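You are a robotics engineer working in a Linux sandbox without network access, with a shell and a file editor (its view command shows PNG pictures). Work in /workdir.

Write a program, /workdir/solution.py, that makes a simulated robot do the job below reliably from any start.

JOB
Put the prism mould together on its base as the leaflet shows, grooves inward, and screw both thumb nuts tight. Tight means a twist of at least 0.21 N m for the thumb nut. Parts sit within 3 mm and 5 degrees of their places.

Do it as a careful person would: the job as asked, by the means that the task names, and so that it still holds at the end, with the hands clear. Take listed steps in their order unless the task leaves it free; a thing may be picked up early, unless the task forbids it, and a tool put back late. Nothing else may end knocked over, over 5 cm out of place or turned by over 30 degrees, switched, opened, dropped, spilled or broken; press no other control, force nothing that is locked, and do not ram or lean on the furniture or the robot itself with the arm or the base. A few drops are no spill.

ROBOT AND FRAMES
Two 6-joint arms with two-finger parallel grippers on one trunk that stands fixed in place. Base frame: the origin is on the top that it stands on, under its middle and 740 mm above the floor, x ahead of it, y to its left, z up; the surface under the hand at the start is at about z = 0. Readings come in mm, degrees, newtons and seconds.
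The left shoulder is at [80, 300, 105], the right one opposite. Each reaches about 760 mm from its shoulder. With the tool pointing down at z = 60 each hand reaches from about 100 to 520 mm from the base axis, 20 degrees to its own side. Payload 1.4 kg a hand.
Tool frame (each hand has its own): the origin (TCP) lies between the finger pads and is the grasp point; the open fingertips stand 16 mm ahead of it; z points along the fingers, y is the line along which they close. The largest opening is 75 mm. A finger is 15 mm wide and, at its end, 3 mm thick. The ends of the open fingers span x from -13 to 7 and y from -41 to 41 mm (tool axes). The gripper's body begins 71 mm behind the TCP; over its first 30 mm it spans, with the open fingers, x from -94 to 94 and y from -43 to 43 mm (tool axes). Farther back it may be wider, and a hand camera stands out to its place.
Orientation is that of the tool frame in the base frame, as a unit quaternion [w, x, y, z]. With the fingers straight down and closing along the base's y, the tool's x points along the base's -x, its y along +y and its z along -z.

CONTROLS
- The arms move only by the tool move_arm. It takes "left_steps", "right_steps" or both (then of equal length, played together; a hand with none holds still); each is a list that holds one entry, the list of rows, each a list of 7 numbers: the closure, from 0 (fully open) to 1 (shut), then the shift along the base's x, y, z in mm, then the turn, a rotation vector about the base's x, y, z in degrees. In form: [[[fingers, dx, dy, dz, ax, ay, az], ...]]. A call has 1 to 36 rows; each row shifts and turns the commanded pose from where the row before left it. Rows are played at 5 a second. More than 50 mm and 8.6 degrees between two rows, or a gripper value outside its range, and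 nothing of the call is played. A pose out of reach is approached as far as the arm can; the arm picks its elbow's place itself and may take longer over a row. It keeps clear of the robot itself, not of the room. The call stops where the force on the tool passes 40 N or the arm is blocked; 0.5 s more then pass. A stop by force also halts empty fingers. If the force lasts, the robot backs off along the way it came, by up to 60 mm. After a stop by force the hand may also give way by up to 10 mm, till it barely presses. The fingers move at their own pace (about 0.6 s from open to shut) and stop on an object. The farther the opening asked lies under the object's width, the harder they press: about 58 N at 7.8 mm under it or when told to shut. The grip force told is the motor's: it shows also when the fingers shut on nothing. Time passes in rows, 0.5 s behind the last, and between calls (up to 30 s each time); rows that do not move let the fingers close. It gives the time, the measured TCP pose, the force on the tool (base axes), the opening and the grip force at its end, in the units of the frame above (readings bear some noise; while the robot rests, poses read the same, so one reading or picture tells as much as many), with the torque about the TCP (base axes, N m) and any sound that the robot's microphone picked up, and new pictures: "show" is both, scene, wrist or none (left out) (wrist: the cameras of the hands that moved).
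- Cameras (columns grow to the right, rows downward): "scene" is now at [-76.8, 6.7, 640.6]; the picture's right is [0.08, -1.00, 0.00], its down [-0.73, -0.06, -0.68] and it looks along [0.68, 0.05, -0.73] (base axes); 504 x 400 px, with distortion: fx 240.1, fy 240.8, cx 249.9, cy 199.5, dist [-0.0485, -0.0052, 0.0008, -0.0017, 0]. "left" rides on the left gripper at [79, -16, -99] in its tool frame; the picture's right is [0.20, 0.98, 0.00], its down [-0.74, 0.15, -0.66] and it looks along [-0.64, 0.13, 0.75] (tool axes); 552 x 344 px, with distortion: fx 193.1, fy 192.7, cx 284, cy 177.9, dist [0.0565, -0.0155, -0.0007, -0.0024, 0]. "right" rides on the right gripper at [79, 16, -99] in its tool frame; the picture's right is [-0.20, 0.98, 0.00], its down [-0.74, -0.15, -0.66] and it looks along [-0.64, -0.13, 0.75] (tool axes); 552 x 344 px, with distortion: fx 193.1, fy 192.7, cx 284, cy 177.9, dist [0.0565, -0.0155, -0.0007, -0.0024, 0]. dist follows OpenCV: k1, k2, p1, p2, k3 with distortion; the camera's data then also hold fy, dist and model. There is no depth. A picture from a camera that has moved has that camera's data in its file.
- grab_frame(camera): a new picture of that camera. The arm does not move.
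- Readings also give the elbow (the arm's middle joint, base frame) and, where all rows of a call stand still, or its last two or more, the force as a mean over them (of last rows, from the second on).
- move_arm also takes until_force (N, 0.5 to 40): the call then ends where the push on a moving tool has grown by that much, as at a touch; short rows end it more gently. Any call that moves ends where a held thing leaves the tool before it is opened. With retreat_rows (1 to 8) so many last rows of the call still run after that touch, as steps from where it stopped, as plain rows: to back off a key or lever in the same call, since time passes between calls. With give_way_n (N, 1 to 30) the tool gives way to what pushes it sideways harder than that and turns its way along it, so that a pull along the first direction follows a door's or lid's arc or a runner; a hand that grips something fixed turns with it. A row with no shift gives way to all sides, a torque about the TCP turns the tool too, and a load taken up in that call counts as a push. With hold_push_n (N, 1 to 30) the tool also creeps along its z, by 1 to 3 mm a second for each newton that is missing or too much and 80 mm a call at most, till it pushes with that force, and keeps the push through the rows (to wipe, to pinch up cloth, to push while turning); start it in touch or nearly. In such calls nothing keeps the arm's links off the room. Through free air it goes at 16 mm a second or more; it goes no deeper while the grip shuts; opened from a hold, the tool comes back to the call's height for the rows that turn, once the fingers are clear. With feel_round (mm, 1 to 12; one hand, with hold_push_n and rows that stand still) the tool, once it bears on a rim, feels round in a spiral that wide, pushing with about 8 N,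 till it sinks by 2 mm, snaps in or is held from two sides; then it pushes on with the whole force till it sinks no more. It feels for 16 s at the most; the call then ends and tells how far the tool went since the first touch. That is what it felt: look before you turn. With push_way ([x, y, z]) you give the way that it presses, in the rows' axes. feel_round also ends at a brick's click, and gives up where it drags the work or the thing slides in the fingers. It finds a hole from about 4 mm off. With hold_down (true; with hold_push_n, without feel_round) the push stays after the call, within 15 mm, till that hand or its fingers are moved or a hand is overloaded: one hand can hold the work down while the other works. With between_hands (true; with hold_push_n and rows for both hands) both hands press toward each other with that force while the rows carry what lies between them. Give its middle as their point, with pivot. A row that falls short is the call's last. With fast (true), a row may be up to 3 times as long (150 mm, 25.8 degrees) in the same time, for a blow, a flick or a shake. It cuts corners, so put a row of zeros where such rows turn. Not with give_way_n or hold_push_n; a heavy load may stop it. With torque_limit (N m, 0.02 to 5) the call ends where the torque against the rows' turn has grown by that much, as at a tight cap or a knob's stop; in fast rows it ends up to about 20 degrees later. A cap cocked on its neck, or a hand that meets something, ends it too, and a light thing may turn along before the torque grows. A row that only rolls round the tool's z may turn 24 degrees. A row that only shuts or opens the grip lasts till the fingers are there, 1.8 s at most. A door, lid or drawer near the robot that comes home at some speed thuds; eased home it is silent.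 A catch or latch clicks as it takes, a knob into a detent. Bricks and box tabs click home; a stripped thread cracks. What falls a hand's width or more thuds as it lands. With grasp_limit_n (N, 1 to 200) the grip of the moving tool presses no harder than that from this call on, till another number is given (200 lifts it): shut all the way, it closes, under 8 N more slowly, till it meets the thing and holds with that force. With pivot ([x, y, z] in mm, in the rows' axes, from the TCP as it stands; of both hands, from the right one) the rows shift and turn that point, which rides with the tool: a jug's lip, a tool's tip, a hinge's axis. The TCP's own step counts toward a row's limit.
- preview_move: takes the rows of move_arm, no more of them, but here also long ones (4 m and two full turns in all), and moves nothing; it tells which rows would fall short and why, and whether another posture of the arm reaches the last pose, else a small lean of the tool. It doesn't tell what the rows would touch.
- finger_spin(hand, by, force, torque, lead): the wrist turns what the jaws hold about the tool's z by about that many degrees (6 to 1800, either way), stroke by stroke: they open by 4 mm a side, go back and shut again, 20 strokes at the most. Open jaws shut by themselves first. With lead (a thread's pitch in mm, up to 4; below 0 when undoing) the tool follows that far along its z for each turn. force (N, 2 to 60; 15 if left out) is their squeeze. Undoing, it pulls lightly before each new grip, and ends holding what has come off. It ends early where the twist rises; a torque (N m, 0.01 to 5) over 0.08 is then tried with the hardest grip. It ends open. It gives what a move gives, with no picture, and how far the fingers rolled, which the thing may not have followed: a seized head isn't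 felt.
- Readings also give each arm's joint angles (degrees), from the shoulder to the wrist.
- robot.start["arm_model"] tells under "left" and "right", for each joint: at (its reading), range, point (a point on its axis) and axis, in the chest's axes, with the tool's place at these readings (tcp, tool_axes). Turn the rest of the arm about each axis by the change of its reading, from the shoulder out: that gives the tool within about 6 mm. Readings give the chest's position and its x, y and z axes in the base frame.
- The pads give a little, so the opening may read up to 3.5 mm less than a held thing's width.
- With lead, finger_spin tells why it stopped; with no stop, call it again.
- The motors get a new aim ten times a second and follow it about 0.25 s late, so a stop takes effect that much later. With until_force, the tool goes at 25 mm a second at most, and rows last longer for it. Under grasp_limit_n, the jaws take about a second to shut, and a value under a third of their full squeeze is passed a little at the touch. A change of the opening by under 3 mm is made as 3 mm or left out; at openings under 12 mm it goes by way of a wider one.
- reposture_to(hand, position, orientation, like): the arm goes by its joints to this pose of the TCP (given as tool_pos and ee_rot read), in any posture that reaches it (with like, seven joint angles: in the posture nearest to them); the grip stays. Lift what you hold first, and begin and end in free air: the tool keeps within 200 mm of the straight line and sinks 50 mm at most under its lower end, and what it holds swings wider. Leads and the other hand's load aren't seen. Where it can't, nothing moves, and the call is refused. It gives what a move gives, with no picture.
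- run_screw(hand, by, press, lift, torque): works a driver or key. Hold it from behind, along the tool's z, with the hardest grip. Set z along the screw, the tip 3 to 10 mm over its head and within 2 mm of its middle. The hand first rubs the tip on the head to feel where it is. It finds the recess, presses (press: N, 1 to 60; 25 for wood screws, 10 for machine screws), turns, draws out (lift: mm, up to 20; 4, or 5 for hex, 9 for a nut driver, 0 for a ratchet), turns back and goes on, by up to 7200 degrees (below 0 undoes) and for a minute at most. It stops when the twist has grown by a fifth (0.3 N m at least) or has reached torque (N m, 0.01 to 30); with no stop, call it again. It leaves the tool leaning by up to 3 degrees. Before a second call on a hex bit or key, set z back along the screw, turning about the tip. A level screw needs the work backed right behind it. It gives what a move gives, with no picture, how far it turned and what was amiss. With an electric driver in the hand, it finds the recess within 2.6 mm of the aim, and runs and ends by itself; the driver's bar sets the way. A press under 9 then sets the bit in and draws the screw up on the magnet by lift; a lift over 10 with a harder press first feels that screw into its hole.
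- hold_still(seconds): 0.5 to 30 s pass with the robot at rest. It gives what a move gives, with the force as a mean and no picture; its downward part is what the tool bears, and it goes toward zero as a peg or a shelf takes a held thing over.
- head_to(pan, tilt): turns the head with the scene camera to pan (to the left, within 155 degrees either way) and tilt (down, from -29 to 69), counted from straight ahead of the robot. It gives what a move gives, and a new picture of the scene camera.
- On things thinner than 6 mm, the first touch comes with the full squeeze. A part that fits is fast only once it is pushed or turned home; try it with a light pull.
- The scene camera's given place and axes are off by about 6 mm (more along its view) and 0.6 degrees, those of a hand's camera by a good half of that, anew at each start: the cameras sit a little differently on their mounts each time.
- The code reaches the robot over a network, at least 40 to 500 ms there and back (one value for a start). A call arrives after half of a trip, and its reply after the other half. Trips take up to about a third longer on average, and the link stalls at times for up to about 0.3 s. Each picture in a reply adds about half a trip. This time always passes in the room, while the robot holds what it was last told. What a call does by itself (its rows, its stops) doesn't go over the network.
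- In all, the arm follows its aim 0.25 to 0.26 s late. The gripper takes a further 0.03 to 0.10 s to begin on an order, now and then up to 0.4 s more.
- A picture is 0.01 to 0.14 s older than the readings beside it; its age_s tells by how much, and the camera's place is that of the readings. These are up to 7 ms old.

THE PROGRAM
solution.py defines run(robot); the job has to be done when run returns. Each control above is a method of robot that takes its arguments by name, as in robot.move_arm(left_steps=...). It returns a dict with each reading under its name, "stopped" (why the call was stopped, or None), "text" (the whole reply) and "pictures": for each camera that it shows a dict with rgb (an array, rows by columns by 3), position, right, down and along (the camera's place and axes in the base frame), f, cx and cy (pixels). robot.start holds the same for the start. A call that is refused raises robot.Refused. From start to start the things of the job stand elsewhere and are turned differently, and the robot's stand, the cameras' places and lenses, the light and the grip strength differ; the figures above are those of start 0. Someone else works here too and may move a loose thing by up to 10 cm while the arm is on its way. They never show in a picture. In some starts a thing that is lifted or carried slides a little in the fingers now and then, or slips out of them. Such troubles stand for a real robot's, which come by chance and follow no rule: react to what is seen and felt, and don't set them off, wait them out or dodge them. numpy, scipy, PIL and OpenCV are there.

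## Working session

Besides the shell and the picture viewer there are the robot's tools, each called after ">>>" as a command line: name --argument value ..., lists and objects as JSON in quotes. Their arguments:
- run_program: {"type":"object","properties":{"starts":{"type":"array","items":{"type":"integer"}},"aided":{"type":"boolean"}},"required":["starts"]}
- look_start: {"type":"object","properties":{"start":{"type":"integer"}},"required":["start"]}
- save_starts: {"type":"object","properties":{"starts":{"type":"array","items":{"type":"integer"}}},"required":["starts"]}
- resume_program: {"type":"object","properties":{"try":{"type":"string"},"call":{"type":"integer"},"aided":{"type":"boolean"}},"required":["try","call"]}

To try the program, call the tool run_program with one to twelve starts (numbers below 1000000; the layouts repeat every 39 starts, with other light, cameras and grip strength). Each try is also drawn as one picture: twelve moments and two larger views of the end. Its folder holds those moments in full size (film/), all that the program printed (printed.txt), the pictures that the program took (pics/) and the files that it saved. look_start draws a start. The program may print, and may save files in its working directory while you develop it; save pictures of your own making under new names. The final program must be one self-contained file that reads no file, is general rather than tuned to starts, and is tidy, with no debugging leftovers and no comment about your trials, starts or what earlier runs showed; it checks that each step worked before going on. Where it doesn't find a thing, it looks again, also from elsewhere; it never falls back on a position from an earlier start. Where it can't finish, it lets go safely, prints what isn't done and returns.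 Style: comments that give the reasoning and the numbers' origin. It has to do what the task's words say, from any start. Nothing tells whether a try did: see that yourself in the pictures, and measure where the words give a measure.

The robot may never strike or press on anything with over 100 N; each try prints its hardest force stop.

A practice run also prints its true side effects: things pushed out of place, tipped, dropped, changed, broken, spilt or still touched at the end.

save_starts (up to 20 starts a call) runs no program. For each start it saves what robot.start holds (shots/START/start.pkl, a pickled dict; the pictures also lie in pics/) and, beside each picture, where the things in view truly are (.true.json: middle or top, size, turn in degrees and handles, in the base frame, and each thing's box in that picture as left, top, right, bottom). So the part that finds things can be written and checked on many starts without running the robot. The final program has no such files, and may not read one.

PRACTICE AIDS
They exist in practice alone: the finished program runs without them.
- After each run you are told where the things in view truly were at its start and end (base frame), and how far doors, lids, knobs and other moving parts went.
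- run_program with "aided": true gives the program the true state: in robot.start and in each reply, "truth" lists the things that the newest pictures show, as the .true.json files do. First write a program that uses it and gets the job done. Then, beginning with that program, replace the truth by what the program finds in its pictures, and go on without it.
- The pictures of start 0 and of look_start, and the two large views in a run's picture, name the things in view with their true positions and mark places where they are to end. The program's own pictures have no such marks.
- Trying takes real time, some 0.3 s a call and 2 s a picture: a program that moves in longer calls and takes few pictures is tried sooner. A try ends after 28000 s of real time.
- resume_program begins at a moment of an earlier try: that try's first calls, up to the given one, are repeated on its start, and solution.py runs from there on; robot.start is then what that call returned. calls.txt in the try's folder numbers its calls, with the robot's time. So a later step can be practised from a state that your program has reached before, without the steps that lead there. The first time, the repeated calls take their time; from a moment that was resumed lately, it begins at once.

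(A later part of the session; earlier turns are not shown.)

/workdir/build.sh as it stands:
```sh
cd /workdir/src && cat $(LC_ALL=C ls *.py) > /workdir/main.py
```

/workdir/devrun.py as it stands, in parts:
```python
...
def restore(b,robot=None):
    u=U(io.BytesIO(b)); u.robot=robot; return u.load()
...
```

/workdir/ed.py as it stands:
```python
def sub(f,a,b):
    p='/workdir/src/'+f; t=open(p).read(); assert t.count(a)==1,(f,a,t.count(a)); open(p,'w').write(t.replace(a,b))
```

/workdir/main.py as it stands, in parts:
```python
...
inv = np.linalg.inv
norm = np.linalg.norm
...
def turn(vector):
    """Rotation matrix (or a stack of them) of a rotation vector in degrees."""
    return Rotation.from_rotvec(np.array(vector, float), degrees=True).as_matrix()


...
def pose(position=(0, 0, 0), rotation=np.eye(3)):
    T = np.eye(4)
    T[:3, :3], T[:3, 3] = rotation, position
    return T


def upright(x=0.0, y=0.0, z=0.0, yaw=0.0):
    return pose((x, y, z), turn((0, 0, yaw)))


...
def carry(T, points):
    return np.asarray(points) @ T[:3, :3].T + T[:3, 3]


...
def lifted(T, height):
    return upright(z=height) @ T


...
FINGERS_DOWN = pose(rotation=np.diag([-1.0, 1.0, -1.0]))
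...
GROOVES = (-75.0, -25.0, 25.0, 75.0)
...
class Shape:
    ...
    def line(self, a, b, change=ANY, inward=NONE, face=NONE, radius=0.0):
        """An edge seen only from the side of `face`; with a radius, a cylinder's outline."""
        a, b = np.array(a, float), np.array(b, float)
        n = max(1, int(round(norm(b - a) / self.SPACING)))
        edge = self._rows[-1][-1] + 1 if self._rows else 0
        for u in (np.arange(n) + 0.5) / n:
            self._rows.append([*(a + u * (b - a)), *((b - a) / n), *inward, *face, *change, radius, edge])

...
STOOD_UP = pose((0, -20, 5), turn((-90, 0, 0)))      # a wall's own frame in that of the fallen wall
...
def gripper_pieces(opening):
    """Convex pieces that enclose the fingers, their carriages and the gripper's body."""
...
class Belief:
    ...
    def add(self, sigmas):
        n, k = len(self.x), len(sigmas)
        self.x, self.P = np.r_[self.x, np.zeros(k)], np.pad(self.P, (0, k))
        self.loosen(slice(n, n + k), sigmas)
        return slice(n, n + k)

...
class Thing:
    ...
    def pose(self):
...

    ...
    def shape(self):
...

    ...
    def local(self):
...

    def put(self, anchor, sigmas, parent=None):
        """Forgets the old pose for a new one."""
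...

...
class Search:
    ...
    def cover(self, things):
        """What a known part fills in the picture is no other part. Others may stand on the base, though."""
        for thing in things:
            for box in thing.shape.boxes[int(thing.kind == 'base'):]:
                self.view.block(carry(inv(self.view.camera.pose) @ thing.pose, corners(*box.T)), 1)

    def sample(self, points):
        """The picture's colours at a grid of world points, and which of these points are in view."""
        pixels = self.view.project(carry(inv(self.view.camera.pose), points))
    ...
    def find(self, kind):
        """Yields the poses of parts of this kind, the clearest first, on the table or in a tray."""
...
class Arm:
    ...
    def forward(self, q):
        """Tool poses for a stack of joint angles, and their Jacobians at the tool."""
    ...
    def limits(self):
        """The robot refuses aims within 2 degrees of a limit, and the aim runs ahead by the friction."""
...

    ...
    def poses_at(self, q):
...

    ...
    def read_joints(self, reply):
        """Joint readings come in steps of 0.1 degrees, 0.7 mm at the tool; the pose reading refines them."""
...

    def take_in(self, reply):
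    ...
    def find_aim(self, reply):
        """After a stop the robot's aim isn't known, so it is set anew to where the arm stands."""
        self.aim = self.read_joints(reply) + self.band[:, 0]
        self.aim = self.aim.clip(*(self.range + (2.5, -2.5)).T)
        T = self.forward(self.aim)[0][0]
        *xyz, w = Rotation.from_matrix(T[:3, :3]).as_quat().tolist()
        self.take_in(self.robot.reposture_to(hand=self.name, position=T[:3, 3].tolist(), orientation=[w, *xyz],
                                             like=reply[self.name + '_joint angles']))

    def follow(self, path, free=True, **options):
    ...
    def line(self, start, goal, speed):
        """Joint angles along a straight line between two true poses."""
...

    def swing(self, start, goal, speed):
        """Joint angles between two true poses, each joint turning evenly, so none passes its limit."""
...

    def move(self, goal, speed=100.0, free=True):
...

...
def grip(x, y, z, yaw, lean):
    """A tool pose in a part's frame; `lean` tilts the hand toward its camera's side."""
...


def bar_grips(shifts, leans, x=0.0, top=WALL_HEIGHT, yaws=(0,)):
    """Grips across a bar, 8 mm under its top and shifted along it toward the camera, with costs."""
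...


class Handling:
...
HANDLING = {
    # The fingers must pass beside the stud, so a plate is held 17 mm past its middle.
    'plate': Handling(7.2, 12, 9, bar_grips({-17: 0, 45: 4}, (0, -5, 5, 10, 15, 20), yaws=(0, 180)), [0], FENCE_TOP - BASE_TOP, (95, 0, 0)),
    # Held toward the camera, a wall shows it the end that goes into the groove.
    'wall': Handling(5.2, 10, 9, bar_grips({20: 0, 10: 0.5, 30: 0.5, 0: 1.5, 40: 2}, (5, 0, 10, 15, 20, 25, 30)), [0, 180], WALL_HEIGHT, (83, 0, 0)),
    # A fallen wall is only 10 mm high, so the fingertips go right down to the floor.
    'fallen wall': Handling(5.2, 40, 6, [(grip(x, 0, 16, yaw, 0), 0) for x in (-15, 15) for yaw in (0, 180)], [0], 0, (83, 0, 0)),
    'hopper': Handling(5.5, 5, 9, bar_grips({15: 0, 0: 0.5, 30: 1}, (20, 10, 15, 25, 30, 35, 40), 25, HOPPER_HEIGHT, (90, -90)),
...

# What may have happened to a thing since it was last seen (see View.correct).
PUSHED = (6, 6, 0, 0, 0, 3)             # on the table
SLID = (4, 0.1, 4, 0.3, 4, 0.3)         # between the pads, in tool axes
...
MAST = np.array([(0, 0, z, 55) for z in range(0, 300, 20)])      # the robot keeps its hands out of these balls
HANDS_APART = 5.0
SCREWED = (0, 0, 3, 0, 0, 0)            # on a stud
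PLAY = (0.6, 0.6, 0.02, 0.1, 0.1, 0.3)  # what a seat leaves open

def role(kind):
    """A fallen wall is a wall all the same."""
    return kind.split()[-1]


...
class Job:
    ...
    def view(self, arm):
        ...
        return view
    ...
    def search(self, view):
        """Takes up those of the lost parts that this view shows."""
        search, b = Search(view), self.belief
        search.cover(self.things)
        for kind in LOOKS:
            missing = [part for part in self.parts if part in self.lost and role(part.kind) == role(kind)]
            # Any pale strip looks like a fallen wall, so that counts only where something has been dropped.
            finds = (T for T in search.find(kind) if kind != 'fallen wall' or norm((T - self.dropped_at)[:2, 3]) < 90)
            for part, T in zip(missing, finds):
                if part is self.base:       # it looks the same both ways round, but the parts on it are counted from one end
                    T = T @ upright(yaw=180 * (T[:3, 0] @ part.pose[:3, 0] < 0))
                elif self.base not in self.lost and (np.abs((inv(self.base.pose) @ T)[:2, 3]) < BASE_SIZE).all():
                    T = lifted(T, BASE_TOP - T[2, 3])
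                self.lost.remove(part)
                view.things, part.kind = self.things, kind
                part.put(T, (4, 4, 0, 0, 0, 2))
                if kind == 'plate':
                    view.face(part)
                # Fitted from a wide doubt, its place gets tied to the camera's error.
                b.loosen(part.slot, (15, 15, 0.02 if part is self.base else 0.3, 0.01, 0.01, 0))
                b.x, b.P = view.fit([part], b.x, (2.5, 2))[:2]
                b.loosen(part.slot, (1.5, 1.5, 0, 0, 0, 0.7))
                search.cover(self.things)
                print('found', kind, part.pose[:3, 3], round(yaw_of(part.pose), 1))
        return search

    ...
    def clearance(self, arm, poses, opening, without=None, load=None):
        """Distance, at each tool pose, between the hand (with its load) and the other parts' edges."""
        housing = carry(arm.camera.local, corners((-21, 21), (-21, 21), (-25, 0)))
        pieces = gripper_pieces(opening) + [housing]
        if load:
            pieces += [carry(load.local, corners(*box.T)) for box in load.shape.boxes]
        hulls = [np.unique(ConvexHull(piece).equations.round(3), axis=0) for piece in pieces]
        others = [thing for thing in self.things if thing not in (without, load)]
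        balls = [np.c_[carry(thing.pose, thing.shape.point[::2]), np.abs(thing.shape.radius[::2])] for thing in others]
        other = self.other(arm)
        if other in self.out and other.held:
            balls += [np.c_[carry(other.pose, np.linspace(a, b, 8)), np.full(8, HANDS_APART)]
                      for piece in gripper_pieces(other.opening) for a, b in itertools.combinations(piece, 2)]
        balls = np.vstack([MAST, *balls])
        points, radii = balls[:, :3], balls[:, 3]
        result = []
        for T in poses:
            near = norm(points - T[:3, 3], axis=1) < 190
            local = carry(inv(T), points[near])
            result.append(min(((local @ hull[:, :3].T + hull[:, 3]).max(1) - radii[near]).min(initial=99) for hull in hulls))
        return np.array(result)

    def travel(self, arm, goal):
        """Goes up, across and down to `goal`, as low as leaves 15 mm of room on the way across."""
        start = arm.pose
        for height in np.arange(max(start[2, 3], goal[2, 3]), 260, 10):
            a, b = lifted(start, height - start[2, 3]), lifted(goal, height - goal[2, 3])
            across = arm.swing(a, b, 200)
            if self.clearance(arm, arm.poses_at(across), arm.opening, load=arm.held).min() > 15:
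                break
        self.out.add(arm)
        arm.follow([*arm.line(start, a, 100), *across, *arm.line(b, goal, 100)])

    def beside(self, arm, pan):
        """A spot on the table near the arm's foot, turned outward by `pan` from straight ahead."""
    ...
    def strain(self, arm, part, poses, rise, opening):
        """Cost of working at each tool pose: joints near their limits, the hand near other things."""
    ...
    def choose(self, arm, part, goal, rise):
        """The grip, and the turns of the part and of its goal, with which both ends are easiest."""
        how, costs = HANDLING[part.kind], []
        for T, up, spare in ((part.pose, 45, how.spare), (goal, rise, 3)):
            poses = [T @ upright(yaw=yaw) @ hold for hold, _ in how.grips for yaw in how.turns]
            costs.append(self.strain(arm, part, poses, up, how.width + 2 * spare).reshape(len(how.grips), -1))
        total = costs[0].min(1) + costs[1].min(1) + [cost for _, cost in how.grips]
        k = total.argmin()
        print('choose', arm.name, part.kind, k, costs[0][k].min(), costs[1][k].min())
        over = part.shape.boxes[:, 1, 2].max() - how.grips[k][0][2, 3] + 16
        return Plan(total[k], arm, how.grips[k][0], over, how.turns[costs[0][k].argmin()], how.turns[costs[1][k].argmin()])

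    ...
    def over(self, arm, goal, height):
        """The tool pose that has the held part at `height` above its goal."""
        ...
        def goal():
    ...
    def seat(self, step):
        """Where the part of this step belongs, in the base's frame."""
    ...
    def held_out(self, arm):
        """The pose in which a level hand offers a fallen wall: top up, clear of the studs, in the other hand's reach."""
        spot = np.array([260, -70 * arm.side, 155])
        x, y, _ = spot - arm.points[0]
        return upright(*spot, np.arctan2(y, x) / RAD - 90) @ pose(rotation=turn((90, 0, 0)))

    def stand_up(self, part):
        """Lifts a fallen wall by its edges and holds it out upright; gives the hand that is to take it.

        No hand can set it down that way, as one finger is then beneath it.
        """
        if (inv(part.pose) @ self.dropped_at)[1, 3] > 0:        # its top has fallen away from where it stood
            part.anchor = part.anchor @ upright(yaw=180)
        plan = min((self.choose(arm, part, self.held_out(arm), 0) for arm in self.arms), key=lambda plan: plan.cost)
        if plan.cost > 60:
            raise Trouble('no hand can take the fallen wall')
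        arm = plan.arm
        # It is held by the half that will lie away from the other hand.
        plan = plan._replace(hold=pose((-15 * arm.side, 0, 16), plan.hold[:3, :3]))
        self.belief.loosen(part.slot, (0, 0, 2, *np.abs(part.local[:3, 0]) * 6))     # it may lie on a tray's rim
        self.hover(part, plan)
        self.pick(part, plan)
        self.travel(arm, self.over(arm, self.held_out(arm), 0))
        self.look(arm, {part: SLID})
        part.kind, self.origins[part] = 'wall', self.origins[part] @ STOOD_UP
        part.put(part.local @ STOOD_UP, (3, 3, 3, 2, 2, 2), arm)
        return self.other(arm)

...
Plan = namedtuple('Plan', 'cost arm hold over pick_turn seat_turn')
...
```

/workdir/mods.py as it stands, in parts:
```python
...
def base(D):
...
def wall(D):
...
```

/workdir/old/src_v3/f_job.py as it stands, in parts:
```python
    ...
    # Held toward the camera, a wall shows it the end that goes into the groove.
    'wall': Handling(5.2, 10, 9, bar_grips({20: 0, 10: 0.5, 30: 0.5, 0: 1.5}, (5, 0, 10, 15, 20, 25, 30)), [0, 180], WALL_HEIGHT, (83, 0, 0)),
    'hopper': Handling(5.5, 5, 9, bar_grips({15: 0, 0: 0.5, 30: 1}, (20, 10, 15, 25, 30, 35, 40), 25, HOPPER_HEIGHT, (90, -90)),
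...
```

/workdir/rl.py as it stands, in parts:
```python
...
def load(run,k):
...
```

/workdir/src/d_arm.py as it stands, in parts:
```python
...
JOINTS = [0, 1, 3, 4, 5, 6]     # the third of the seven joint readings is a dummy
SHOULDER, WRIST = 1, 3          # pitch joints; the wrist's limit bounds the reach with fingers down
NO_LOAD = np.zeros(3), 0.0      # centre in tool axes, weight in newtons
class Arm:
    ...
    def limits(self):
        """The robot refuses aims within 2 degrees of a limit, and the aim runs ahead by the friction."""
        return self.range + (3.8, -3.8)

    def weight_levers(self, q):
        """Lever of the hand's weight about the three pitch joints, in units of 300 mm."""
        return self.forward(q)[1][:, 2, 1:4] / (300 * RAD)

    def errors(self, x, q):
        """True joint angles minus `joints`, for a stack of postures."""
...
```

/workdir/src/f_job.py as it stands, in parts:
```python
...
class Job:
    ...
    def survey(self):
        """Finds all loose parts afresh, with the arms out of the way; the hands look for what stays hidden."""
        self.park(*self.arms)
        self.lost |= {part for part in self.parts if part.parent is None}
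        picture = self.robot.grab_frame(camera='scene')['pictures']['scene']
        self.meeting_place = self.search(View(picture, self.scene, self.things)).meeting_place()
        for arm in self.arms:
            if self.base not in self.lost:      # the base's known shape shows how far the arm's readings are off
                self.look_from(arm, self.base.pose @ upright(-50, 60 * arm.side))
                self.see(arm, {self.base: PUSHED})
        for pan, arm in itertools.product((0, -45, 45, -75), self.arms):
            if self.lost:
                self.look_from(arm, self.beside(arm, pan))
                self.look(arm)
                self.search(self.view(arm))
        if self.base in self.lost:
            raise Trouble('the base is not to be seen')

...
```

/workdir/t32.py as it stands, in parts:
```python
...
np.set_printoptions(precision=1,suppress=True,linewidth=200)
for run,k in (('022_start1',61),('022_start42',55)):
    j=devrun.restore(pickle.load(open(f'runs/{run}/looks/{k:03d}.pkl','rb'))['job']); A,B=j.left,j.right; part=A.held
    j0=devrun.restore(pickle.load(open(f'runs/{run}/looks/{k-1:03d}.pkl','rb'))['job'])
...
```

```bash
cd /workdir; python - <<'E'
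from ed import sub
f='f_job.py'
sub(f,'''        balls = [np.c_[carry(thing.pose, thing.shape.point[::2]), np.abs(thing.shape.radius[::2])] for thing in others]
        other = self.other(arm)
        if other in self.out and other.held:
            balls += [np.c_[carry(other.pose, np.linspace(a, b, 8)), np.full(8, HANDS_APART)]
                      for piece in gripper_pieces(other.opening) for a, b in itertools.combinations(piece, 2)]
        balls = np.vstack([MAST, *balls])
        points, radii = balls[:, :3], balls[:, 3]
''','''        balls = np.vstack([MAST] + [np.c_[carry(thing.pose, thing.shape.point), np.abs(thing.shape.radius)][::2] for thing in others])
        points, radii = balls[:, :3], balls[:, 3]
''')
sub(f,'HANDS_APART = 5.0\n','')
sub(f,'{20: 0, 10: 0.5, 30: 0.5, 0: 1.5, 40: 2}','{20: 0, 10: 0.5, 30: 0.5, 0: 1.5}')
sub(f,"Handling(5.2, 40, 6, [(grip(x, 0, 16, yaw, 0), 0) for x in (-15, 15) for yaw in (0, 180)], [0], 0, (83, 0, 0)),","Handling(5.2, 40, 4.5, [(grip(0, 0, 16, yaw, 0), 0) for yaw in (0, 180)], [0], 0, (83, 0, 0)),")
sub(f,'''
# What may have happened''','''# A wall is taken from the other hand well to one side of it, and leaning, since it is held high.
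OFFERED_GRIPS = bar_grips({40: 0, 30: 1}, (25, 20, 30))

# What may have happened''')
sub(f,'''        how, costs = HANDLING[part.kind], []
        for T, up, spare in ((part.pose, 45, how.spare), (goal, rise, 3)):
            poses = [T @ upright(yaw=yaw) @ hold for hold, _ in how.grips for yaw in how.turns]
            costs.append(self.strain(arm, part, poses, up, how.width + 2 * spare).reshape(len(how.grips), -1))
        total = costs[0].min(1) + costs[1].min(1) + [cost for _, cost in how.grips]
''','''        how, costs = HANDLING[part.kind], []
        holds, own_costs = zip(*OFFERED_GRIPS if part.parent in self.arms else how.grips)
        for T, up, spare in ((part.pose, 45, how.spare), (goal, rise, 3)):
            poses = [T @ upright(yaw=yaw) @ hold for hold in holds for yaw in how.turns]
            costs.append(self.strain(arm, part, poses, up, how.width + 2 * spare).reshape(len(holds), -1))
        total = costs[0].min(1) + costs[1].min(1) + own_costs
''')
sub(f,'''        over = part.shape.boxes[:, 1, 2].max() - how.grips[k][0][2, 3] + 16
        return Plan(total[k], arm, how.grips[k][0], over,''','''        over = part.shape.boxes[:, 1, 2].max() - holds[k][2, 3] + 16
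        return Plan(total[k], arm, holds[k], over,''')
sub(f,'''        start = arm.pose
        for height in np.arange(max(start[2, 3], goal[2, 3]), 260, 10):
            a, b = lifted(start, height - start[2, 3]), lifted(goal, height - goal[2, 3])
            across = arm.swing(a, b, 200)
            if self.clearance(arm, arm.poses_at(across), arm.opening, load=arm.held).min() > 15:
                break
        self.out.add(arm)
''','''        if arm.pose[2, 2] > -0.5:
            arm.move(drawn_in(arm.pose))
        start, ways = arm.pose, []
        lowest = max(start[2, 3], goal[2, 3])
        for height in np.arange(lowest, max(lowest + 20, 220), 10):
            a, b = lifted(start, height - start[2, 3]), lifted(goal, height - goal[2, 3])
            across = arm.swing(a, b, 200)
            room = self.clearance(arm, arm.poses_at(across), arm.opening, load=arm.held).min()
            ways.append((min(room, 15) - 0.05 * height, a, across, b))      # beside the mast, height gains nothing
            if room > 15:
                break
        _, a, across, b = max(ways, key=lambda way: way[0])
        self.out.add(arm)
''')
sub(f,'''def role(kind):''','''def drawn_in(T):
    """For a level hand, the pose 100 mm back with the fingers down. Swung while level, it would sweep far out."""
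    return pose(T[:3, 3] - 100 * T[:3, 2], turn(90 * np.cross(T[:3, 2], (0, 0, -1))) @ T[:3, :3])


def role(kind):''')
sub(f,"spot = np.array([260, -70 * arm.side, 155])","spot = np.array([260, -70 * arm.side, 163])")
sub(f,'''        self.travel(arm, self.over(arm, self.held_out(arm), 0))
''','''        level = self.over(arm, self.held_out(arm), 0)
        self.travel(arm, drawn_in(level))
        arm.move(level)
''')
sub(f,'''            # Any pale strip looks like a fallen wall, so that counts only where something has been dropped.
            finds = (T for T in search.find(kind) if kind != 'fallen wall' or norm((T - self.dropped_at)[:2, 3]) < 90)
''','''            finds = search.find(kind)
            if kind == 'fallen wall':       # any pale strip looks like one, so it counts only in the row where one was dropped
                finds = (T for T in finds if (np.abs((inv(self.dropped_at) @ T)[:2, 3]) < (60, 190)).all())
''')
sub('ca_search.py','''        """What a known part fills in the picture is no other part. Others may stand on the base, though."""
        for thing in things:
            for box in thing.shape.boxes[int(thing.kind == 'base'):]:
''','''        """What a known part fills in the picture is no other part.

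        Others may stand on the base, but from as low as a hand its rim would pass for a wall.
        """
        for thing in things:
            for box in thing.shape.boxes[int(thing.kind == 'base' and self.view.camera.parent is None):]:
''')
sub('d_arm.py','''        self.aim = self.read_joints(reply) + self.band[:, 0]
        self.aim = self.aim.clip(*(self.range + (2.5, -2.5)).T)
        T = self.forward(self.aim)[0][0]
        *xyz, w = Rotation.from_matrix(T[:3, :3]).as_quat().tolist()
        self.take_in(self.robot.reposture_to(hand=self.name, position=T[:3, 3].tolist(), orientation=[w, *xyz],
                                             like=reply[self.name + '_joint angles']))
''','''        self.aim = (self.read_joints(reply) + self.band[:, 0]).clip(*(self.range + (2.5, -2.5)).T)
        T = self.forward(self.aim)[0][0]
        *xyz, w = Rotation.from_matrix(T[:3, :3]).as_quat().tolist()
        try:
            reply = self.robot.reposture_to(hand=self.name, position=T[:3, 3].tolist(), orientation=[w, *xyz],
                                            like=reply[self.name + '_joint angles'])
        except self.robot.Refused:      # the robot then aims at where it was stopped
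            self.aim = self.read_joints(reply)
        self.take_in(reply)
''')
E
sh build.sh; cat > t33.py <<'E'
import pickle,numpy as np,devrun,main
from main import *; from builtins import print
main.print=print
np.set_printoptions(precision=1,suppress=True,linewidth=200)
for run,k in (('022_start1',61),('022_start42',55)):
    j=devrun.restore(pickle.load(open(f'runs/{run}/looks/{k:03d}.pkl','rb'))['job']); A,B=j.left,j.right; part=A.held
    level=j.over(A,j.held_out(A),0); L=A.limits()
    for a,b in ((drawn_in(level),level),(level@upright(z=-45),drawn_in(level@upright(z=-45)))):
        q=A.line(a,b,100); print(np.minimum(q-L[:,0],L[:,1]-q).min(1), j.clearance(A,A.poses_at(q),40,without=part).min())
    part.kind='wall'; part.put(part.local@STOOD_UP,(3,3,3,2,2,2),A)
    for x in GROOVES: j.choose(B,part,j.base.pose@j.seat(('wall',x)),52)
    for pan in (0,-45,45,-75,-60):
        T=lifted(j.beside(A,pan),135)@FINGERS_DOWN; print(pan,T[:3,3],A.room([T]),j.clearance(A,[T],75,without=part))
E
python t33.py; grep -h "a pose was out\|STOP" runs/022_start1/dev.txt runs/020_start46/dev.txt | cut -c1-250;  grep -h "TEXT" runs/022_start1/dev.txt runs/020_start46/dev.txt | cut -c1-300 | head
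```

```text
[ 0.5  2.6  5.2  8.2 11.7 15.9 20.8 26.5 32.9 36.9 36.4 35.7 34.8 33.7 30.3 26.3 23.  20.3 18.2 16.7 15.6 14.9 14.4 14.1] 35.28301772347401
[ 5.5  6.3  7.3  8.7 10.7 13.2 16.3 20.  24.2 28.8 33.7 38.1 38.9 36.6 30.1 24.3 19.2 14.7 11.   7.8  5.1  2.8  0.8  0.5] 50.08278675803833
choose right wall 0 0.24469109198004108 0.25900098024429097
choose right wall 0 0.24469109198004108 1.5154335891956825
choose right wall 0 0.24469109198004108 1.5410301812602079
choose right wall 0 0.24469109198004108 1.7782259492971604
0 [274.9 300.  135. ] [5.1] [57.5]
-45 [211.9 148.  135. ] [5.1] [69.]
45 [211.9 452.  135. ] [5.1] [99.]
-75 [115.5  92.3 135. ] [5.1] [17.]
-60 [167.4 113.8 135. ] [5.1] [69.]
[ 1.8  4.1  6.7  9.7 13.3 17.5 22.4 28.1 34.5 38.7 38.1 37.4 36.4 35.2 31.8 27.9 24.5 21.8 19.7 18.2 17.1 16.3 15.8 15.3] 28.46197960235878
[ 7.   7.8  8.8 10.3 12.2 14.7 17.8 21.5 25.7 30.4 35.3 40.  40.9 38.4 31.9 26.  20.9 16.5 12.7  9.5  6.8  4.5  2.5  0.6] 35.71826423835738
choose right wall 0 0.33073622853732126 0.15478358007442589
choose right wall 0 0.33073622853732126 1.4613586144176502
choose right wall 0 0.33073622853732126 1.459698939151101
choose right wall 0 0.33073622853732126 1.6019584077028126
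0 [275. 300. 135.] [7.1] [55.2]
-45 [212. 148. 135.] [7.1] [49.3]
45 [212. 452. 135.] [7.] [99.]
-75 [115.6  92.3 135. ] [7.1] [17.1]
-60 [167.5 113.8 135. ] [7.1] [69.]
STOP left a pose was out of reach [0.02, -0.05, 0.03] [-46.7, -2.2, 0.0, 116.4, -71.2, 4.3, 101.6]
Trouble: a pose was out of reach
STOP left a pose was out of reach [-0.01, -0.11, -0.03] [58.0, 54.1, 0.0, 20.9, 84.8, 90.0, 1.8]
Trouble: a pose was out of reach
   TEXT 368 move_arm ['left hand out of reach, approached as far as the arm can: row 33 (row 33: joint 5 at its end (1 is at the shoulder); short by 10.0 mm and 6.0 degrees)']
   TEXT 257 move_arm ['left hand out of reach, approached as far as the arm can: row 26 (row 26: joint 4 at its end (1 is at the shoulder); short by 5.0 mm and 1.0 degrees)']
```

```bash
cd /workdir; sed -i 's/(0, -45, 45, -75)/(0, -60, 45)/' src/f_job.py; sh build.sh; python - <<'E'
import glob,pickle,re,numpy as np
for d in sorted(glob.glob('runs/020_start*')+glob.glob('runs/019_start*')):
    L=pickle.load(open(d+'/log.pkl','rb')); t=open(d+'/dev.txt').read()
    calls=[int(x) for x in re.findall(r'^CALL (\d+)',t,re.M)]+[len(L)]
    out=[]
    for k,(a,b) in enumerate(zip(calls,calls[1:])):
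        e=[min(r[2][s+'_joint angles'][3] for r in L[a:b] if s+'_joint angles' in r[2]) for s in('left','right')] if b>a else [99]
        if min(e)<55: out.append('%d%s:%.0f'%(k,'lr'[int(np.argmin(e))],min(e)))
    print(d[5:],' '.join(out))
E
grep -B8 "STOP" runs/020_start46/dev.txt | cut -c1-150
```

```text
019_start15 0r:54 1r:41 6r:45 13r:52
019_start19 
019_start22 8l:21
019_start35 
020_start39 
020_start40 8l:31
020_start41 8l:18
020_start42 8l:30
020_start43 
020_start44 
020_start45 
020_start46 8l:20
    [69 c255 t593 r] [-0.1 -0.2 -0.1 -0.2  0.1 -0. ] | b196:0.82 p19:0.64 p113:0.79 w47:0.75 w19:0.86 h190:0.81 c49:0.87
  placed [-0.21 -0.19  0.    0.   -0.    0.  ] 0.8732346734507153
   truth [('base', 282.0, 86.0, 0.0, 0.0), ('wall', 307.0, 86.0, 10.0, 90.0), ('wall', 257.0, 86.0, 10.0, 90.0), ('wall', 357.0, 86.0, 10.0, 90.0), ('
CALL 255 t 592.7 step 8
STEP ('collar', 1)
choose left collar 2 0.01696920138248483 1.6713276616986976
choose right collar 0 0.015568468971491998 1093.0317706613425
   TEXT 257 move_arm ['left hand out of reach, approached as far as the arm can: row 26 (row 26: joint 4 at its end (1 is at the shoulder); short by 5
STOP left a pose was out of reach [-0.01, -0.11, -0.03] [58.0, 54.1, 0.0, 20.9, 84.8, 90.0, 1.8]
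```

```bash
cd /workdir; python - <<'E'
from ed import sub
sub('d_arm.py','''        """The robot refuses aims within 2 degrees of a limit, and the aim runs ahead by the friction."""
        return self.range + (3.8, -3.8)
''','''        """The robot refuses aims within 2 degrees of a limit, and the aim runs ahead by the friction.

        The elbow stays bent by 30 degrees: nearer to straight, a millimetre of reach takes degrees of turn.
        """
        limits = self.range + (3.8, -3.8)
        limits[ELBOW, 0] = 30
        return limits
''')
sub('d_arm.py',"SHOULDER, WRIST = 1, 3          # pitch joints;","SHOULDER, ELBOW, WRIST = 1, 2, 3        # pitch joints;")
E
sh build.sh; python mock.py 19; grep "Trouble\|Not done\|Trace" /tmp/m/dev.txt; tail -1 /tmp/m/dev.txt; grep -h TOPPLE runs/022*/dev.txt
```

```text
real s 15.519502401351929 cpu 19.678163292
TOPPLE 0 -1 /workdir/runs/022_start0
TOPPLE 1 1 /workdir/runs/022_start1
TOPPLE 2 -1 /workdir/runs/022_start3
TOPPLE 3 1 /workdir/runs/022_start42
```

>>> run_program --starts '[0,1,42,3]' --aided true

```text
start 0: the program ran to its end; ended at 568 s after 267 calls; force stops 0; side effects: none; picture: runs/023_start0/film.png
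truly, at the start (base frame, mm): prism mould base middle [336.0, 44.0, 51.0], turned -91.0 degrees; mould wall middle [290.0, 326.0, 24.0], turned -90.0 degrees; mould wall middle [340.0, 334.0, 24.0], turned -90.0 degrees; mould wall middle [390.0, 326.0, 24.0], turned -90.0 degrees; mould wall middle [440.0, 334.0, 24.0], turned -90.0 degrees; grooved end plate middle [240.0, 330.0, 24.0], turned 0.0 degrees; grooved end plate middle [238.0, -280.0, 24.0], turned 0.0 degrees; filling hopper middle [398.0, -280.0, 18.0], turned -90.0 degrees; spacer collar middle [283.0, -180.0, 16.0], turned -90.0 degrees; spacer collar middle [283.0, -245.0, 16.0], turned -90.0 degrees; thumb nut middle [283.0, -315.0, 12.0], turned -90.0 degrees; thumb nut middle [283.0, -380.0, 12.0], turned -90.0 degrees; wall tray middle [345.0, 330.0, 6.0], turned -90.0 degrees; hopper tray middle [345.0, -280.0, 6.0], turned -90.0 degrees; prism mould leaflet middle [606.0, 36.0, 133.0], turned -90.0 degrees
truly, at the end (base frame, mm): prism mould base middle [336.0, 44.0, 51.0], turned -91.0 degrees; mould wall middle [361.0, 43.0, 30.0], turned 89.0 degrees; mould wall middle [311.0, 45.0, 30.0], turned 89.0 degrees; mould wall middle [411.0, 42.0, 30.0], turned 89.0 degrees; mould wall middle [261.0, 46.0, 30.0], turned 89.0 degrees; grooved end plate middle [338.0, 130.0, 30.0], turned 89.0 degrees; grooved end plate middle [334.0, -42.0, 30.0], turned -91.0 degrees; filling hopper middle [398.0, -280.0, 18.0], turned -90.0 degrees; spacer collar middle [283.0, -180.0, 16.0], turned -90.0 degrees; spacer collar middle [283.0, -245.0, 16.0], turned -90.0 degrees; thumb nut middle [283.0, -315.0, 12.0], turned -90.0 degrees; thumb nut middle [283.0, -380.0, 12.0], turned -90.0 degrees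; wall tray middle [345.0, 330.0, 6.0], turned -90.0 degrees; hopper tray middle [345.0, -280.0, 6.0], turned -90.0 degrees; chest of test sheets this monday drawer middle [375.0, -766.0, 24.0], slid to 0.0 (shut 0.0, open 260.0); delivery note middle [440.0, -765.0, 122.0], its own corners [[327.0, -704.0, 122.0], [345.0, -851.0, 122.0], [553.0, -826.0, 122.0], [535.0, -679.0, 122.0]], 100% lying open
truly, parts that move: chest of test sheets this monday drawer slides from 0 (shut) to 260 (open) mm: 0 at the start, 0 to 0 on the way, 0 at the end

start 1: the program ran to its end; ended at 635 s after 274 calls; force stops 0; side effects: none; picture: runs/023_start1/film.png
truly, at the start (base frame, mm): prism mould base middle [311.0, 82.0, 51.0], turned -93.0 degrees; mould wall middle [240.0, 376.0, 24.0], turned -90.0 degrees; mould wall middle [290.0, 384.0, 24.0], turned -90.0 degrees; mould wall middle [340.0, 376.0, 24.0], turned -90.0 degrees; mould wall middle [393.0, 361.0, 24.0], turned -98.0 degrees; grooved end plate middle [190.0, 380.0, 24.0], turned 0.0 degrees; grooved end plate middle [188.0, -230.0, 24.0], turned 0.0 degrees; filling hopper middle [348.0, -230.0, 18.0], turned -90.0 degrees; spacer collar middle [233.0, -130.0, 16.0], turned -90.0 degrees; spacer collar middle [233.0, -195.0, 16.0], turned -90.0 degrees; thumb nut middle [233.0, -265.0, 12.0], turned -90.0 degrees; thumb nut middle [233.0, -330.0, 12.0], turned -90.0 degrees; hopper tray middle [295.0, -230.0, 6.0], turned -90.0 degrees; wall tray middle [295.0, 380.0, 6.0], turned -90.0 degrees; prism mould leaflet middle [555.0, 90.0, 133.0], turned -90.0 degrees; platform scale tare button middle [790.0, -343.0, -5.0], slid to -0.0 (shut 0.0, open 2.0)
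truly, at the end (base frame, mm): prism mould base middle [311.0, 82.0, 51.0], turned -93.0 degrees; mould wall middle [285.0, 84.0, 30.0], turned 87.0 degrees; mould wall middle [236.0, 86.0, 30.0], turned -93.0 degrees; mould wall middle [335.0, 81.0, 30.0], turned 87.0 degrees; mould wall middle [385.0, 79.0, 30.0], turned 87.0 degrees; grooved end plate middle [314.0, 169.0, 30.0], turned 87.0 degrees; grooved end plate middle [306.0, -3.0, 30.0], turned -93.0 degrees; filling hopper middle [348.0, -230.0, 18.0], turned -90.0 degrees; spacer collar middle [233.0, -130.0, 16.0], turned -90.0 degrees; spacer collar middle [233.0, -195.0, 16.0], turned -90.0 degrees; thumb nut middle [233.0, -265.0, 12.0], turned -90.0 degrees; thumb nut middle [233.0, -330.0, 12.0], turned -90.0 degrees; wall tray middle [295.0, 380.0, 6.0], turned -90.0 degrees; hopper tray middle [295.0, -230.0, 6.0], turned -90.0 degrees; chest of test sheets this monday drawer middle [325.0, -716.0, 24.0], slid to 0.0 (shut 0.0, open 260.0); delivery note middle [390.0, -715.0, 122.0], its own corners [[277.0, -654.0, 122.0], [295.0, -801.0, 122.0], [503.0, -776.0, 122.0], [485.0, -629.0, 122.0]], 100% lying open
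truly, parts that move: platform scale tare button slides from 0 (shut) to 2 (open) mm: -0 at the start, -0 to -0 on the way, -0 at the end; chest of test sheets this monday drawer slides from 0 (shut) to 260 (open) mm: 0 at the start, 0 to 0 on the way, 0 at the end; chest of test sheets this tuesday drawer slides from 0 (shut) to 260 (open) mm: 0 at the start, 0 to 0 on the way, 0 at the end

start 42: the program ran to its end; ended at 801 s after 359 calls; force stops 0; side effects: none; picture: runs/023_start42/film.png
truly, at the start (base frame, mm): prism mould base middle [282.0, 79.0, 51.0], turned -92.0 degrees; mould wall middle [240.0, 376.0, 24.0], turned -90.0 degrees; mould wall middle [290.0, 384.0, 24.0], turned -90.0 degrees; mould wall middle [340.0, 376.0, 24.0], turned -90.0 degrees; mould wall middle [390.0, 384.0, 24.0], turned -90.0 degrees; grooved end plate middle [190.0, 380.0, 24.0], turned 0.0 degrees; grooved end plate middle [188.0, -230.0, 24.0], turned 0.0 degrees; filling hopper middle [348.0, -230.0, 18.0], turned -90.0 degrees; spacer collar middle [225.0, -143.0, 16.0], turned 59.0 degrees; spacer collar middle [233.0, -195.0, 16.0], turned -90.0 degrees; thumb nut middle [233.0, -265.0, 12.0], turned -90.0 degrees; thumb nut middle [233.0, -330.0, 12.0], turned -90.0 degrees; hopper tray middle [295.0, -230.0, 6.0], turned -90.0 degrees; wall tray middle [295.0, 380.0, 6.0], turned -90.0 degrees; prism mould leaflet middle [551.0, 110.0, 133.0], turned -91.0 degrees; platform scale tare button middle [790.0, -343.0, -5.0], slid to -0.0 (shut 0.0, open 2.0)
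truly, at the end (base frame, mm): prism mould base middle [282.0, 79.0, 51.0], turned -92.0 degrees; mould wall middle [307.0, 79.0, 30.0], turned 88.0 degrees; mould wall middle [257.0, 81.0, 30.0], turned 88.0 degrees; mould wall middle [357.0, 76.0, 30.0], turned 88.0 degrees; mould wall middle [207.0, 81.0, 30.0], turned -92.0 degrees; grooved end plate middle [285.0, 165.0, 30.0], turned 88.0 degrees; grooved end plate middle [279.0, -7.0, 30.0], turned -92.0 degrees; filling hopper middle [348.0, -230.0, 18.0], turned -90.0 degrees; spacer collar middle [225.0, -143.0, 16.0], turned 59.0 degrees; spacer collar middle [233.0, -195.0, 16.0], turned -90.0 degrees; thumb nut middle [233.0, -265.0, 12.0], turned -90.0 degrees; thumb nut middle [233.0, -330.0, 12.0], turned -90.0 degrees; wall tray middle [295.0, 380.0, 6.0], turned -90.0 degrees; hopper tray middle [295.0, -230.0, 6.0], turned -90.0 degrees; chest of test sheets this monday drawer middle [325.0, -716.0, 24.0], slid to 0.0 (shut 0.0, open 260.0); delivery note middle [390.0, -715.0, 122.0], its own corners [[277.0, -654.0, 122.0], [295.0, -801.0, 122.0], [503.0, -776.0, 122.0], [485.0, -629.0, 122.0]], 100% lying open
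truly, parts that move: platform scale tare button slides from 0 (shut) to 2 (open) mm: -0 at the start, -0 to -0 on the way, -0 at the end; chest of test sheets this monday drawer slides from 0 (shut) to 260 (open) mm: 0 at the start, 0 to 0 on the way, 0 at the end; chest of test sheets this tuesday drawer slides from 0 (shut) to 260 (open) mm: 0 at the start, 0 to 0 on the way, 0 at the end
c284 Trouble: the wall does not go down to its seat
c287 Trouble: a pose was out of reach

start 3: the program ran to its end; ended at 1086 s after 395 calls; force stops 0; side effects: none; picture: runs/023_start3/film.png
truly, at the start (base frame, mm): prism mould base middle [282.0, 79.0, 51.0], turned -92.0 degrees; mould wall middle [240.0, 376.0, 24.0], turned -90.0 degrees; mould wall middle [290.0, 384.0, 24.0], turned -90.0 degrees; mould wall middle [340.0, 376.0, 24.0], turned -90.0 degrees; mould wall middle [390.0, 384.0, 24.0], turned -90.0 degrees; grooved end plate middle [190.0, 380.0, 24.0], turned 0.0 degrees; grooved end plate middle [188.0, -230.0, 24.0], turned 0.0 degrees; filling hopper middle [348.0, -230.0, 18.0], turned -90.0 degrees; spacer collar middle [225.0, -143.0, 16.0], turned 59.0 degrees; spacer collar middle [233.0, -195.0, 16.0], turned -90.0 degrees; thumb nut middle [233.0, -265.0, 12.0], turned -90.0 degrees; thumb nut middle [233.0, -330.0, 12.0], turned -90.0 degrees; hopper tray middle [295.0, -230.0, 6.0], turned -90.0 degrees; wall tray middle [295.0, 380.0, 6.0], turned -90.0 degrees; prism mould leaflet middle [551.0, 110.0, 133.0], turned -91.0 degrees; platform scale tare button middle [790.0, -343.0, -5.0], slid to -0.0 (shut 0.0, open 2.0)
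truly, at the end (base frame, mm): prism mould base middle [282.0, 79.0, 51.0], turned -92.0 degrees; mould wall middle [307.0, 79.0, 30.0], turned 88.0 degrees; mould wall middle [357.0, 77.0, 30.0], turned 88.0 degrees; mould wall middle [257.0, 80.0, 30.0], turned -92.0 degrees; mould wall middle [184.0, -230.0, 24.0], turned 90.0 degrees; grooved end plate middle [285.0, 165.0, 30.0], turned 88.0 degrees; grooved end plate middle [279.0, -7.0, 30.0], turned -92.0 degrees; filling hopper middle [348.0, -230.0, 18.0], turned -90.0 degrees; spacer collar middle [225.0, -143.0, 16.0], turned 59.0 degrees; spacer collar middle [233.0, -195.0, 16.0], turned -90.0 degrees; thumb nut middle [233.0, -265.0, 12.0], turned -90.0 degrees; thumb nut middle [233.0, -330.0, 12.0], turned -90.0 degrees; hopper tray middle [295.0, -230.0, 6.0], turned -90.0 degrees; chest of test sheets this monday drawer middle [325.0, -716.0, 24.0], slid to 0.0 (shut 0.0, open 260.0); delivery note middle [390.0, -715.0, 122.0], its own corners [[277.0, -654.0, 122.0], [295.0, -801.0, 122.0], [503.0, -776.0, 122.0], [485.0, -629.0, 122.0]], 100% lying open; chest of test sheets this tuesday drawer middle [325.0, -716.0, -101.0], slid to 0.0 (shut 0.0, open 260.0)
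truly, parts that move: platform scale tare button slides from 0 (shut) to 2 (open) mm: -0 at the start, -0 to -0 on the way, -0 at the end; chest of test sheets this monday drawer slides from 0 (shut) to 260 (open) mm: 0 at the start, 0 to 0 on the way, 0 at the end; chest of test sheets this tuesday drawer slides from 0 (shut) to 260 (open) mm: 0 at the start, 0 to 0 on the way, 0 at the end
c117 Trouble: the plate does not go in
c317 Trouble: stopped in row 4 (left hand): the held thing left the tool; the commanded pose is now the measured one
c358 Trouble: a pose was out of reach
c374 Trouble: the base is not where it was expected
c381 Trouble: the base is not where it was expected
c388 Trouble: the base is not where it was expected
c395 Trouble: the base is not where it was expected
c395 
  File "/workdir/devrun.py", line 61, in go
    JOB[0]=job; (body or Job.assemble)(job)
                ~~~~~~~~~~~~~~~~~~~~~~^^^^^
  File "/workdir/topple.py", line 16, in body
    for s in steps[2:6]: job.persist(s[1])
                         ~~~~~~~~~~~^^^^^^
  File "/workdir/devrun.py", line 52, in persist
    _persist(self,action)
    ~~~~~~~~^^^^^^^^^^^^^
  File "/workdir/main.py", line 1612, in persist
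    raise Trouble('six attempts have failed')
main.Trouble: six attempts have failed
```

```bash
cd /workdir; grep -B28 "does not go down" runs/023_start42/dev.txt | grep -v inch | cut -c1-190; grep -A6 "does not go down" runs/023_start42/dev.txt | cut -c1-250; echo ======; grep -B32 "plate does not go in" runs/023_start3/dev.txt | grep -v inch | cut -c1-190
```

```text
    [65 c258 t584 r] [ 0.1 -0.1  0.2  0.1 -0.  -0. ] | b154:0.84 p71:0.76 p247:0.76 w112:0.60 w137:0.69 w105:0.86 W63:0.79
  align [ 0.47  0.12  4.31 -0.36  0.14  0.09] short [-0.07 -0.01 -0.   -0.01 -0.08 -0.02]
  touch [-0.66  0.01  0.06 -0.83  0.58 -0.  ]
    [66 c266 t598 r] [ 0.2  0.1 -0.   0.1 -0.  -0.1] | b154:0.83 p70:0.77 p248:0.76 w114:0.68 w105:0.77 w99:0.83 W57:0.75
  entered [-2.21 -3.7 ] [ 0.66  2.04 37.04  0.49 -0.64  0.33] [1.1, 1.2, -3.7]
    [67 c269 t603 r] [-0.3  0.1 -0.   0.   0.1  0.1] | b159:0.81 p72:0.76 p245:0.77 w111:0.66 w134:0.68 w102:0.84 W58:0.82
  align [-0.77 -0.86  5.15 -0.34 -0.04 -0.11] short [-0.04  0.17 -0.7   0.84 -0.18 -0.16]
  touch [ 0.42  0.18 -0.87 -0.36  0.01  0.11]
    [68 c281 t625 r] [-0.2 -0.   0.1 -0.   0.1  0. ] | b165:0.78 p63:0.72 p248:0.73 w113:0.72 w106:0.73 w94:0.71 W44:0.81
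  entered [ -9.69 -10.77] [-0.34  2.16 29.77  0.37 -0.09  0.05] [0.4, 0.0, -2.8]
  down [11.05  6.45] [0.34 2.13 8.75 1.59 0.12 0.07] [-1.8, -4.6, 3.1]
  down [8.56 3.88] [0.09 1.76 6.22 1.62 0.01 0.05] [-1.4, -6.5, 4.0]
  down [6.42 1.44] [-0.27  1.46  3.93  1.72 -0.07  0.02] [-0.5, -6.8, 11.0]
Trouble: the wall does not go down to its seat
Trouble: the wall does not go down to its seat
   TEXT 286 move_arm ["right hand out of reach, approached as far as the arm can: row 2 (row 2: the arm would meet the robot's body; short by 5.0 mm and 2.0 degrees)"]
STOP right a pose was out of reach [-0.1, 0.58, -0.18] [-48.6, -85.6, 0.0, 154.8, 72.6, 42.0, -108.9]
   TEXT 287 reposture_to ["stopped (right hand): the arm was blocked (arm near the robot's body); the commanded pose is now the measured one"]
Trouble: a pose was out of reach
    [69 c289 t647 r] [ 1.6  1.1 -0.3  0.6 -0.5 -0.1] | W63:0.78 n59:0.90 n75:0.88 c30:0.88
  down [6.65 1.13] [-0.25  5.19  3.89  1.9  -0.6  -0.45] [-1.3, -3.3, 6.4]
======
    [20 c84 t213 r] [ 0.5 -0.6 -0.2 -0.2 -0.  -0.1] | b186:0.85 p125:0.75 P115:0.85 c70:0.89
  entered [-4.17 -5.39] [ 0.43 -0.33  5.22  0.52  0.34 -0.08] [3.6, 0.4, 1.8]
    [21 c87 t218 r] [ 0.4  0.  -0.1  0.1 -0.  -0. ] | b176:0.83 p157:0.78 P115:0.84 c70:0.90
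  align [-0.08  0.67  6.54 -0.01  0.03 -0.03] short [-0.01 -0.25 -0.01 -0.03  0.07 -0.07]
  touch [ 0.05  0.79  2.   -0.07  0.46 -0.07]
    [22 c93 t231 r] [ 0.3 -0.3  0.1 -0.  -0.  -0. ] | b185:0.85 p121:0.75 P116:0.81 c75:0.90
  entered [-4.02 -9.67] [-3.89 -0.48  3.15 -0.1   1.71  0.14] [5.0, 2.2, 3.6]
    [23 c96 t236 r] [-0.  -0.5 -0.1 -0.1  0.1 -0. ] | b177:0.84 p162:0.78 P116:0.83 c73:0.90
  align [-0.06  2.12  6.23  0.08 -0.13 -0.  ] short [-0.13 -0.34  0.14  0.23 -0.01 -0.18]
    [24 c106 t256 r] [ 0.   0.  -0.1  0.   0.   0. ] | b177:0.83 p150:0.78 P116:0.84 c73:0.89
  align [ 0.11  0.44  3.33 -0.26 -0.37  0.03] short [-0.03 -0.01  0.08 -0.17 -0.03  0.06]
  touch [ 0.16  0.11  0.13 -0.59 -0.21 -0.1 ]
    [25 c115 t275 r] [ 0.3 -0.1  0.2  0.1 -0.1 -0. ] | b182:0.86 p130:0.78 P117:0.84 c73:0.89
  entered [-3.79 -7.83] [-2.67  0.64  4.19  0.54  1.2  -0.07] [1.9, 0.1, -1.5]
Trouble: the plate does not go in
```

```bash
cd /workdir; sed -n '/held thing left/,$p' runs/023_start3/dev.txt | grep -v "inch\|truth\|found \(hopper\|nut\|collar\)" | head -60 | cut -c1-220; grep -B14 "held thing left" runs/023_start3/dev.txt | head -14 | cut -c1-200
```

```text
   TEXT 316 move_arm ['stopped in row 4 (left hand): the held thing left the tool; the commanded pose is now the measured one']
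STOP left stopped in row 4 (left hand): the held thing left the tool; the commanded pose is now the measured one [0.07, -0.03, 0.03] [-22.5, 39.7, 0.0, 70.4, 83.1, 93.0, 67.1]
Trouble: stopped in row 4 (left hand): the held thing left the tool; the commanded pose is now the measured one
found base [284.61  87.95  -0.  ] -2.2
found fallen wall [403.24 392.32   3.99] 94.0
    [78 c322 t821 l] [ 0.5  0.1 -1.4  0.2 -0.3  0. ] | b366:0.85 p160:0.78 p202:0.78 w65:0.86 w114:0.78 w167:0.80 F103:0.88
    [79 c325 t835 r] [ 0.2  0.  -0.4 -0.2 -0.  -0.1] | b340:0.85 p206:0.79 p163:0.83 w75:0.83 w117:0.78 w171:0.83 F103:0.85
STEP ('wall', -75.0)
choose left fallen wall 0 0.7197147659899191 0.909066111959223
choose right fallen wall 0 1093.15867778299 0.9436210386694299
    [80 c328 t849 l] [ 0.  0. -0. -0. -0.  0.] | f144:0.89 F103:0.90
    [81 c330 t853 l] [ 0.   0.1  0.1 -0.  -0.   0. ] | f169:0.76
      jolt fallen wall [ 0.81 -1.14 -0.02 -0.   -0.04 -0.2 ] 67.5 79.4
    [82 c332 t857 l] [ 0.  0.  0.  0. -0.  0.] | f170:0.77
  grasp miss [ 1.16  0.86 -6.39  0.29 -0.12  0.  ]
  closed 39.5 55.7
    [83 c339 t870 l] [-0. -0.  0. -0.  0. -0.] | F123:0.75
  held [-0.95 -0.38  6.37 -0.18 -0.45 -0.16] [1.4, 0.3, -5.8]
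      jolt fallen wall [ 0.6   0.13  0.05  0.12 -0.02  0.64] 29.0 43.0
    [84 c343 t890 l] [-0.  -0.1 -0.1  0.3 -0.3 -0.4] | b149:0.79 p17:0.84 F124:0.66 c40:0.83 c51:0.87
choose right wall 0 0.3089988717077917 0.14982960457280836
    [85 c345 t899 r] [-0.  0.  0.  0.  0.  0.] | b161:0.46 p150:0.23 p135:0.48 w79:0.28 w84:0.12 w93:0.17 w169:0.82 F103:0.87
    [86 c347 t904 r] [ 0.1 -0.4 -0.2 -0.1 -0.  -0. ] | b174:0.48 p152:0.13 p144:0.74 w79:0.27 w84:0.21 w96:0.17 w151:0.81 c20:0.90
    [87 c349 t908 r] [ 0.1 -0.  -0.3 -0.   0.   0.1] | b228:0.57 p168:0.13 p147:0.82 w55:0.26 w84:0.25 w98:0.18 w131:0.76 c32:0.89 c48:0.87
  grasp miss [ 0.14 -0.27  0.81  0.29 -0.28  0.04]
  closed 9.9 56.0
   TEXT 357 move_arm ['left hand out of reach, approached as far as the arm can: row 1 (row 1: joint 4, 6 at its end (1 is at the shoulder); short by 4.0 mm and 3.0 degrees)']
STOP left a pose was out of reach [-0.03, 0.09, -0.04] [132.0, -85.3, 0.0, 110.7, 86.1, 97.6, -116.6]
Trouble: a pose was out of reach
    [88 c363 t956 r] [ 1.3  0.1  0.2  0.2 -0.4 -0. ] | W68:0.69 n57:0.90 n78:0.88 c27:0.85
  down [0.96 0.23] [-1.78  1.02  0.59  0.25  0.46 -0.04] [-1.5, 0.6, 5.5]
found base [284.8   87.92  -0.  ] -2.3
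found wall [ 186.49 -222.51    4.  ] 89.9
    [89 c374 t992 l] [ 0. -0.  0.  0. -0.  0.] | F103:0.87
Trouble: the base is not where it was expected
found base [284.81  87.82  -0.  ] -2.3
found wall [ 186.42 -222.54    3.99] 89.8
    [90 c381 t1023 l] [ 0. -0.  0.  0. -0.  0.] | F103:0.84
Trouble: the base is not where it was expected
found base [284.85  87.88  -0.  ] -2.3
found wall [ 186.46 -222.53    4.  ] 89.8
    [91 c388 t1055 l] [ 0. -0.  0.  0. -0.  0.] | F103:0.84
Trouble: the base is not where it was expected
found base [284.82  87.8   -0.  ] -2.3
found wall [ 186.47 -222.58    3.99] 89.8
    [92 c395 t1086 l] [ 0. -0.  0.  0. -0.  0.] | F103:0.86
Trouble: the base is not where it was expected
Traceback (most recent call last):
  File "/workdir/devrun.py", line 61, in go
    JOB[0]=job; (body or Job.assemble)(job)
                ~~~~~~~~~~~~~~~~~~~~~~^^^^^
  File "/workdir/topple.py", line 16, in body
    for s in steps[2:6]: job.persist(s[1])
                         ~~~~~~~~~~~^^^^^^
  File "/workdir/devrun.py", line 52, in persist
    _persist(self,action)
    ~~~~~~~~^^^^^^^^^^^^^
  File "/workdir/main.py", line 1612, in persist
    raise Trouble('six attempts have failed')
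main.Trouble: six attempts have failed
  down [1.13 0.37] [-2.01  0.82  0.75  0.28  0.31  0.15] [0.4, -1.4, 5.0]
    [74 c303 t768 r] [-0.5 -1.2  0.2 -0.4  0.1 -0.1] | b216:0.78 p68:0.73 p289:0.70 w109:0.52 w88:0.71 w71:0.82
  placed [-0.03 -1.02 -0.    0.06  0.   -0.03] 0.8247215969714327
   truth [('base', 282.0, 79.0, 0.0, -2.0), ('wall', 307.0, 79.0, 10.0, 88.0), ('wall', 357.0, 77.0, 10.0, 88.0), ('wall', 257.0, 80.0, 10.0, -92.0), ('plate', 285.0, 165.0, 10.0, -2.0), ('plate', 279
CALL 303 t 768.4 step 5
STEP ('wall', -75.0)
choose left fallen wall 1 0.687260695649997 0.8911581701570285
choose right fallen wall 1 1093.195667424486 0.854504259379673
      jolt fallen wall [-5.1  10.92 -2.2   0.   14.37  0.02] 42.7 49.8
    [75 c306 t784 l] [ 0.1 -0.   0.3  0.  -0.1  0. ] | f142:0.70 F103:0.89
    [76 c308 t789 l] [ 0.3  0.   0.   0.  -0.1  0. ] | f130:0.82
    [77 c310 t792 l] [ 0.   0.   0.1  0.  -0.   0. ] | f124:0.82
  grasp miss [ 0.26 -0.46 -4.1   0.66 -0.84  0.13]
  closed 38.5 56.3
```

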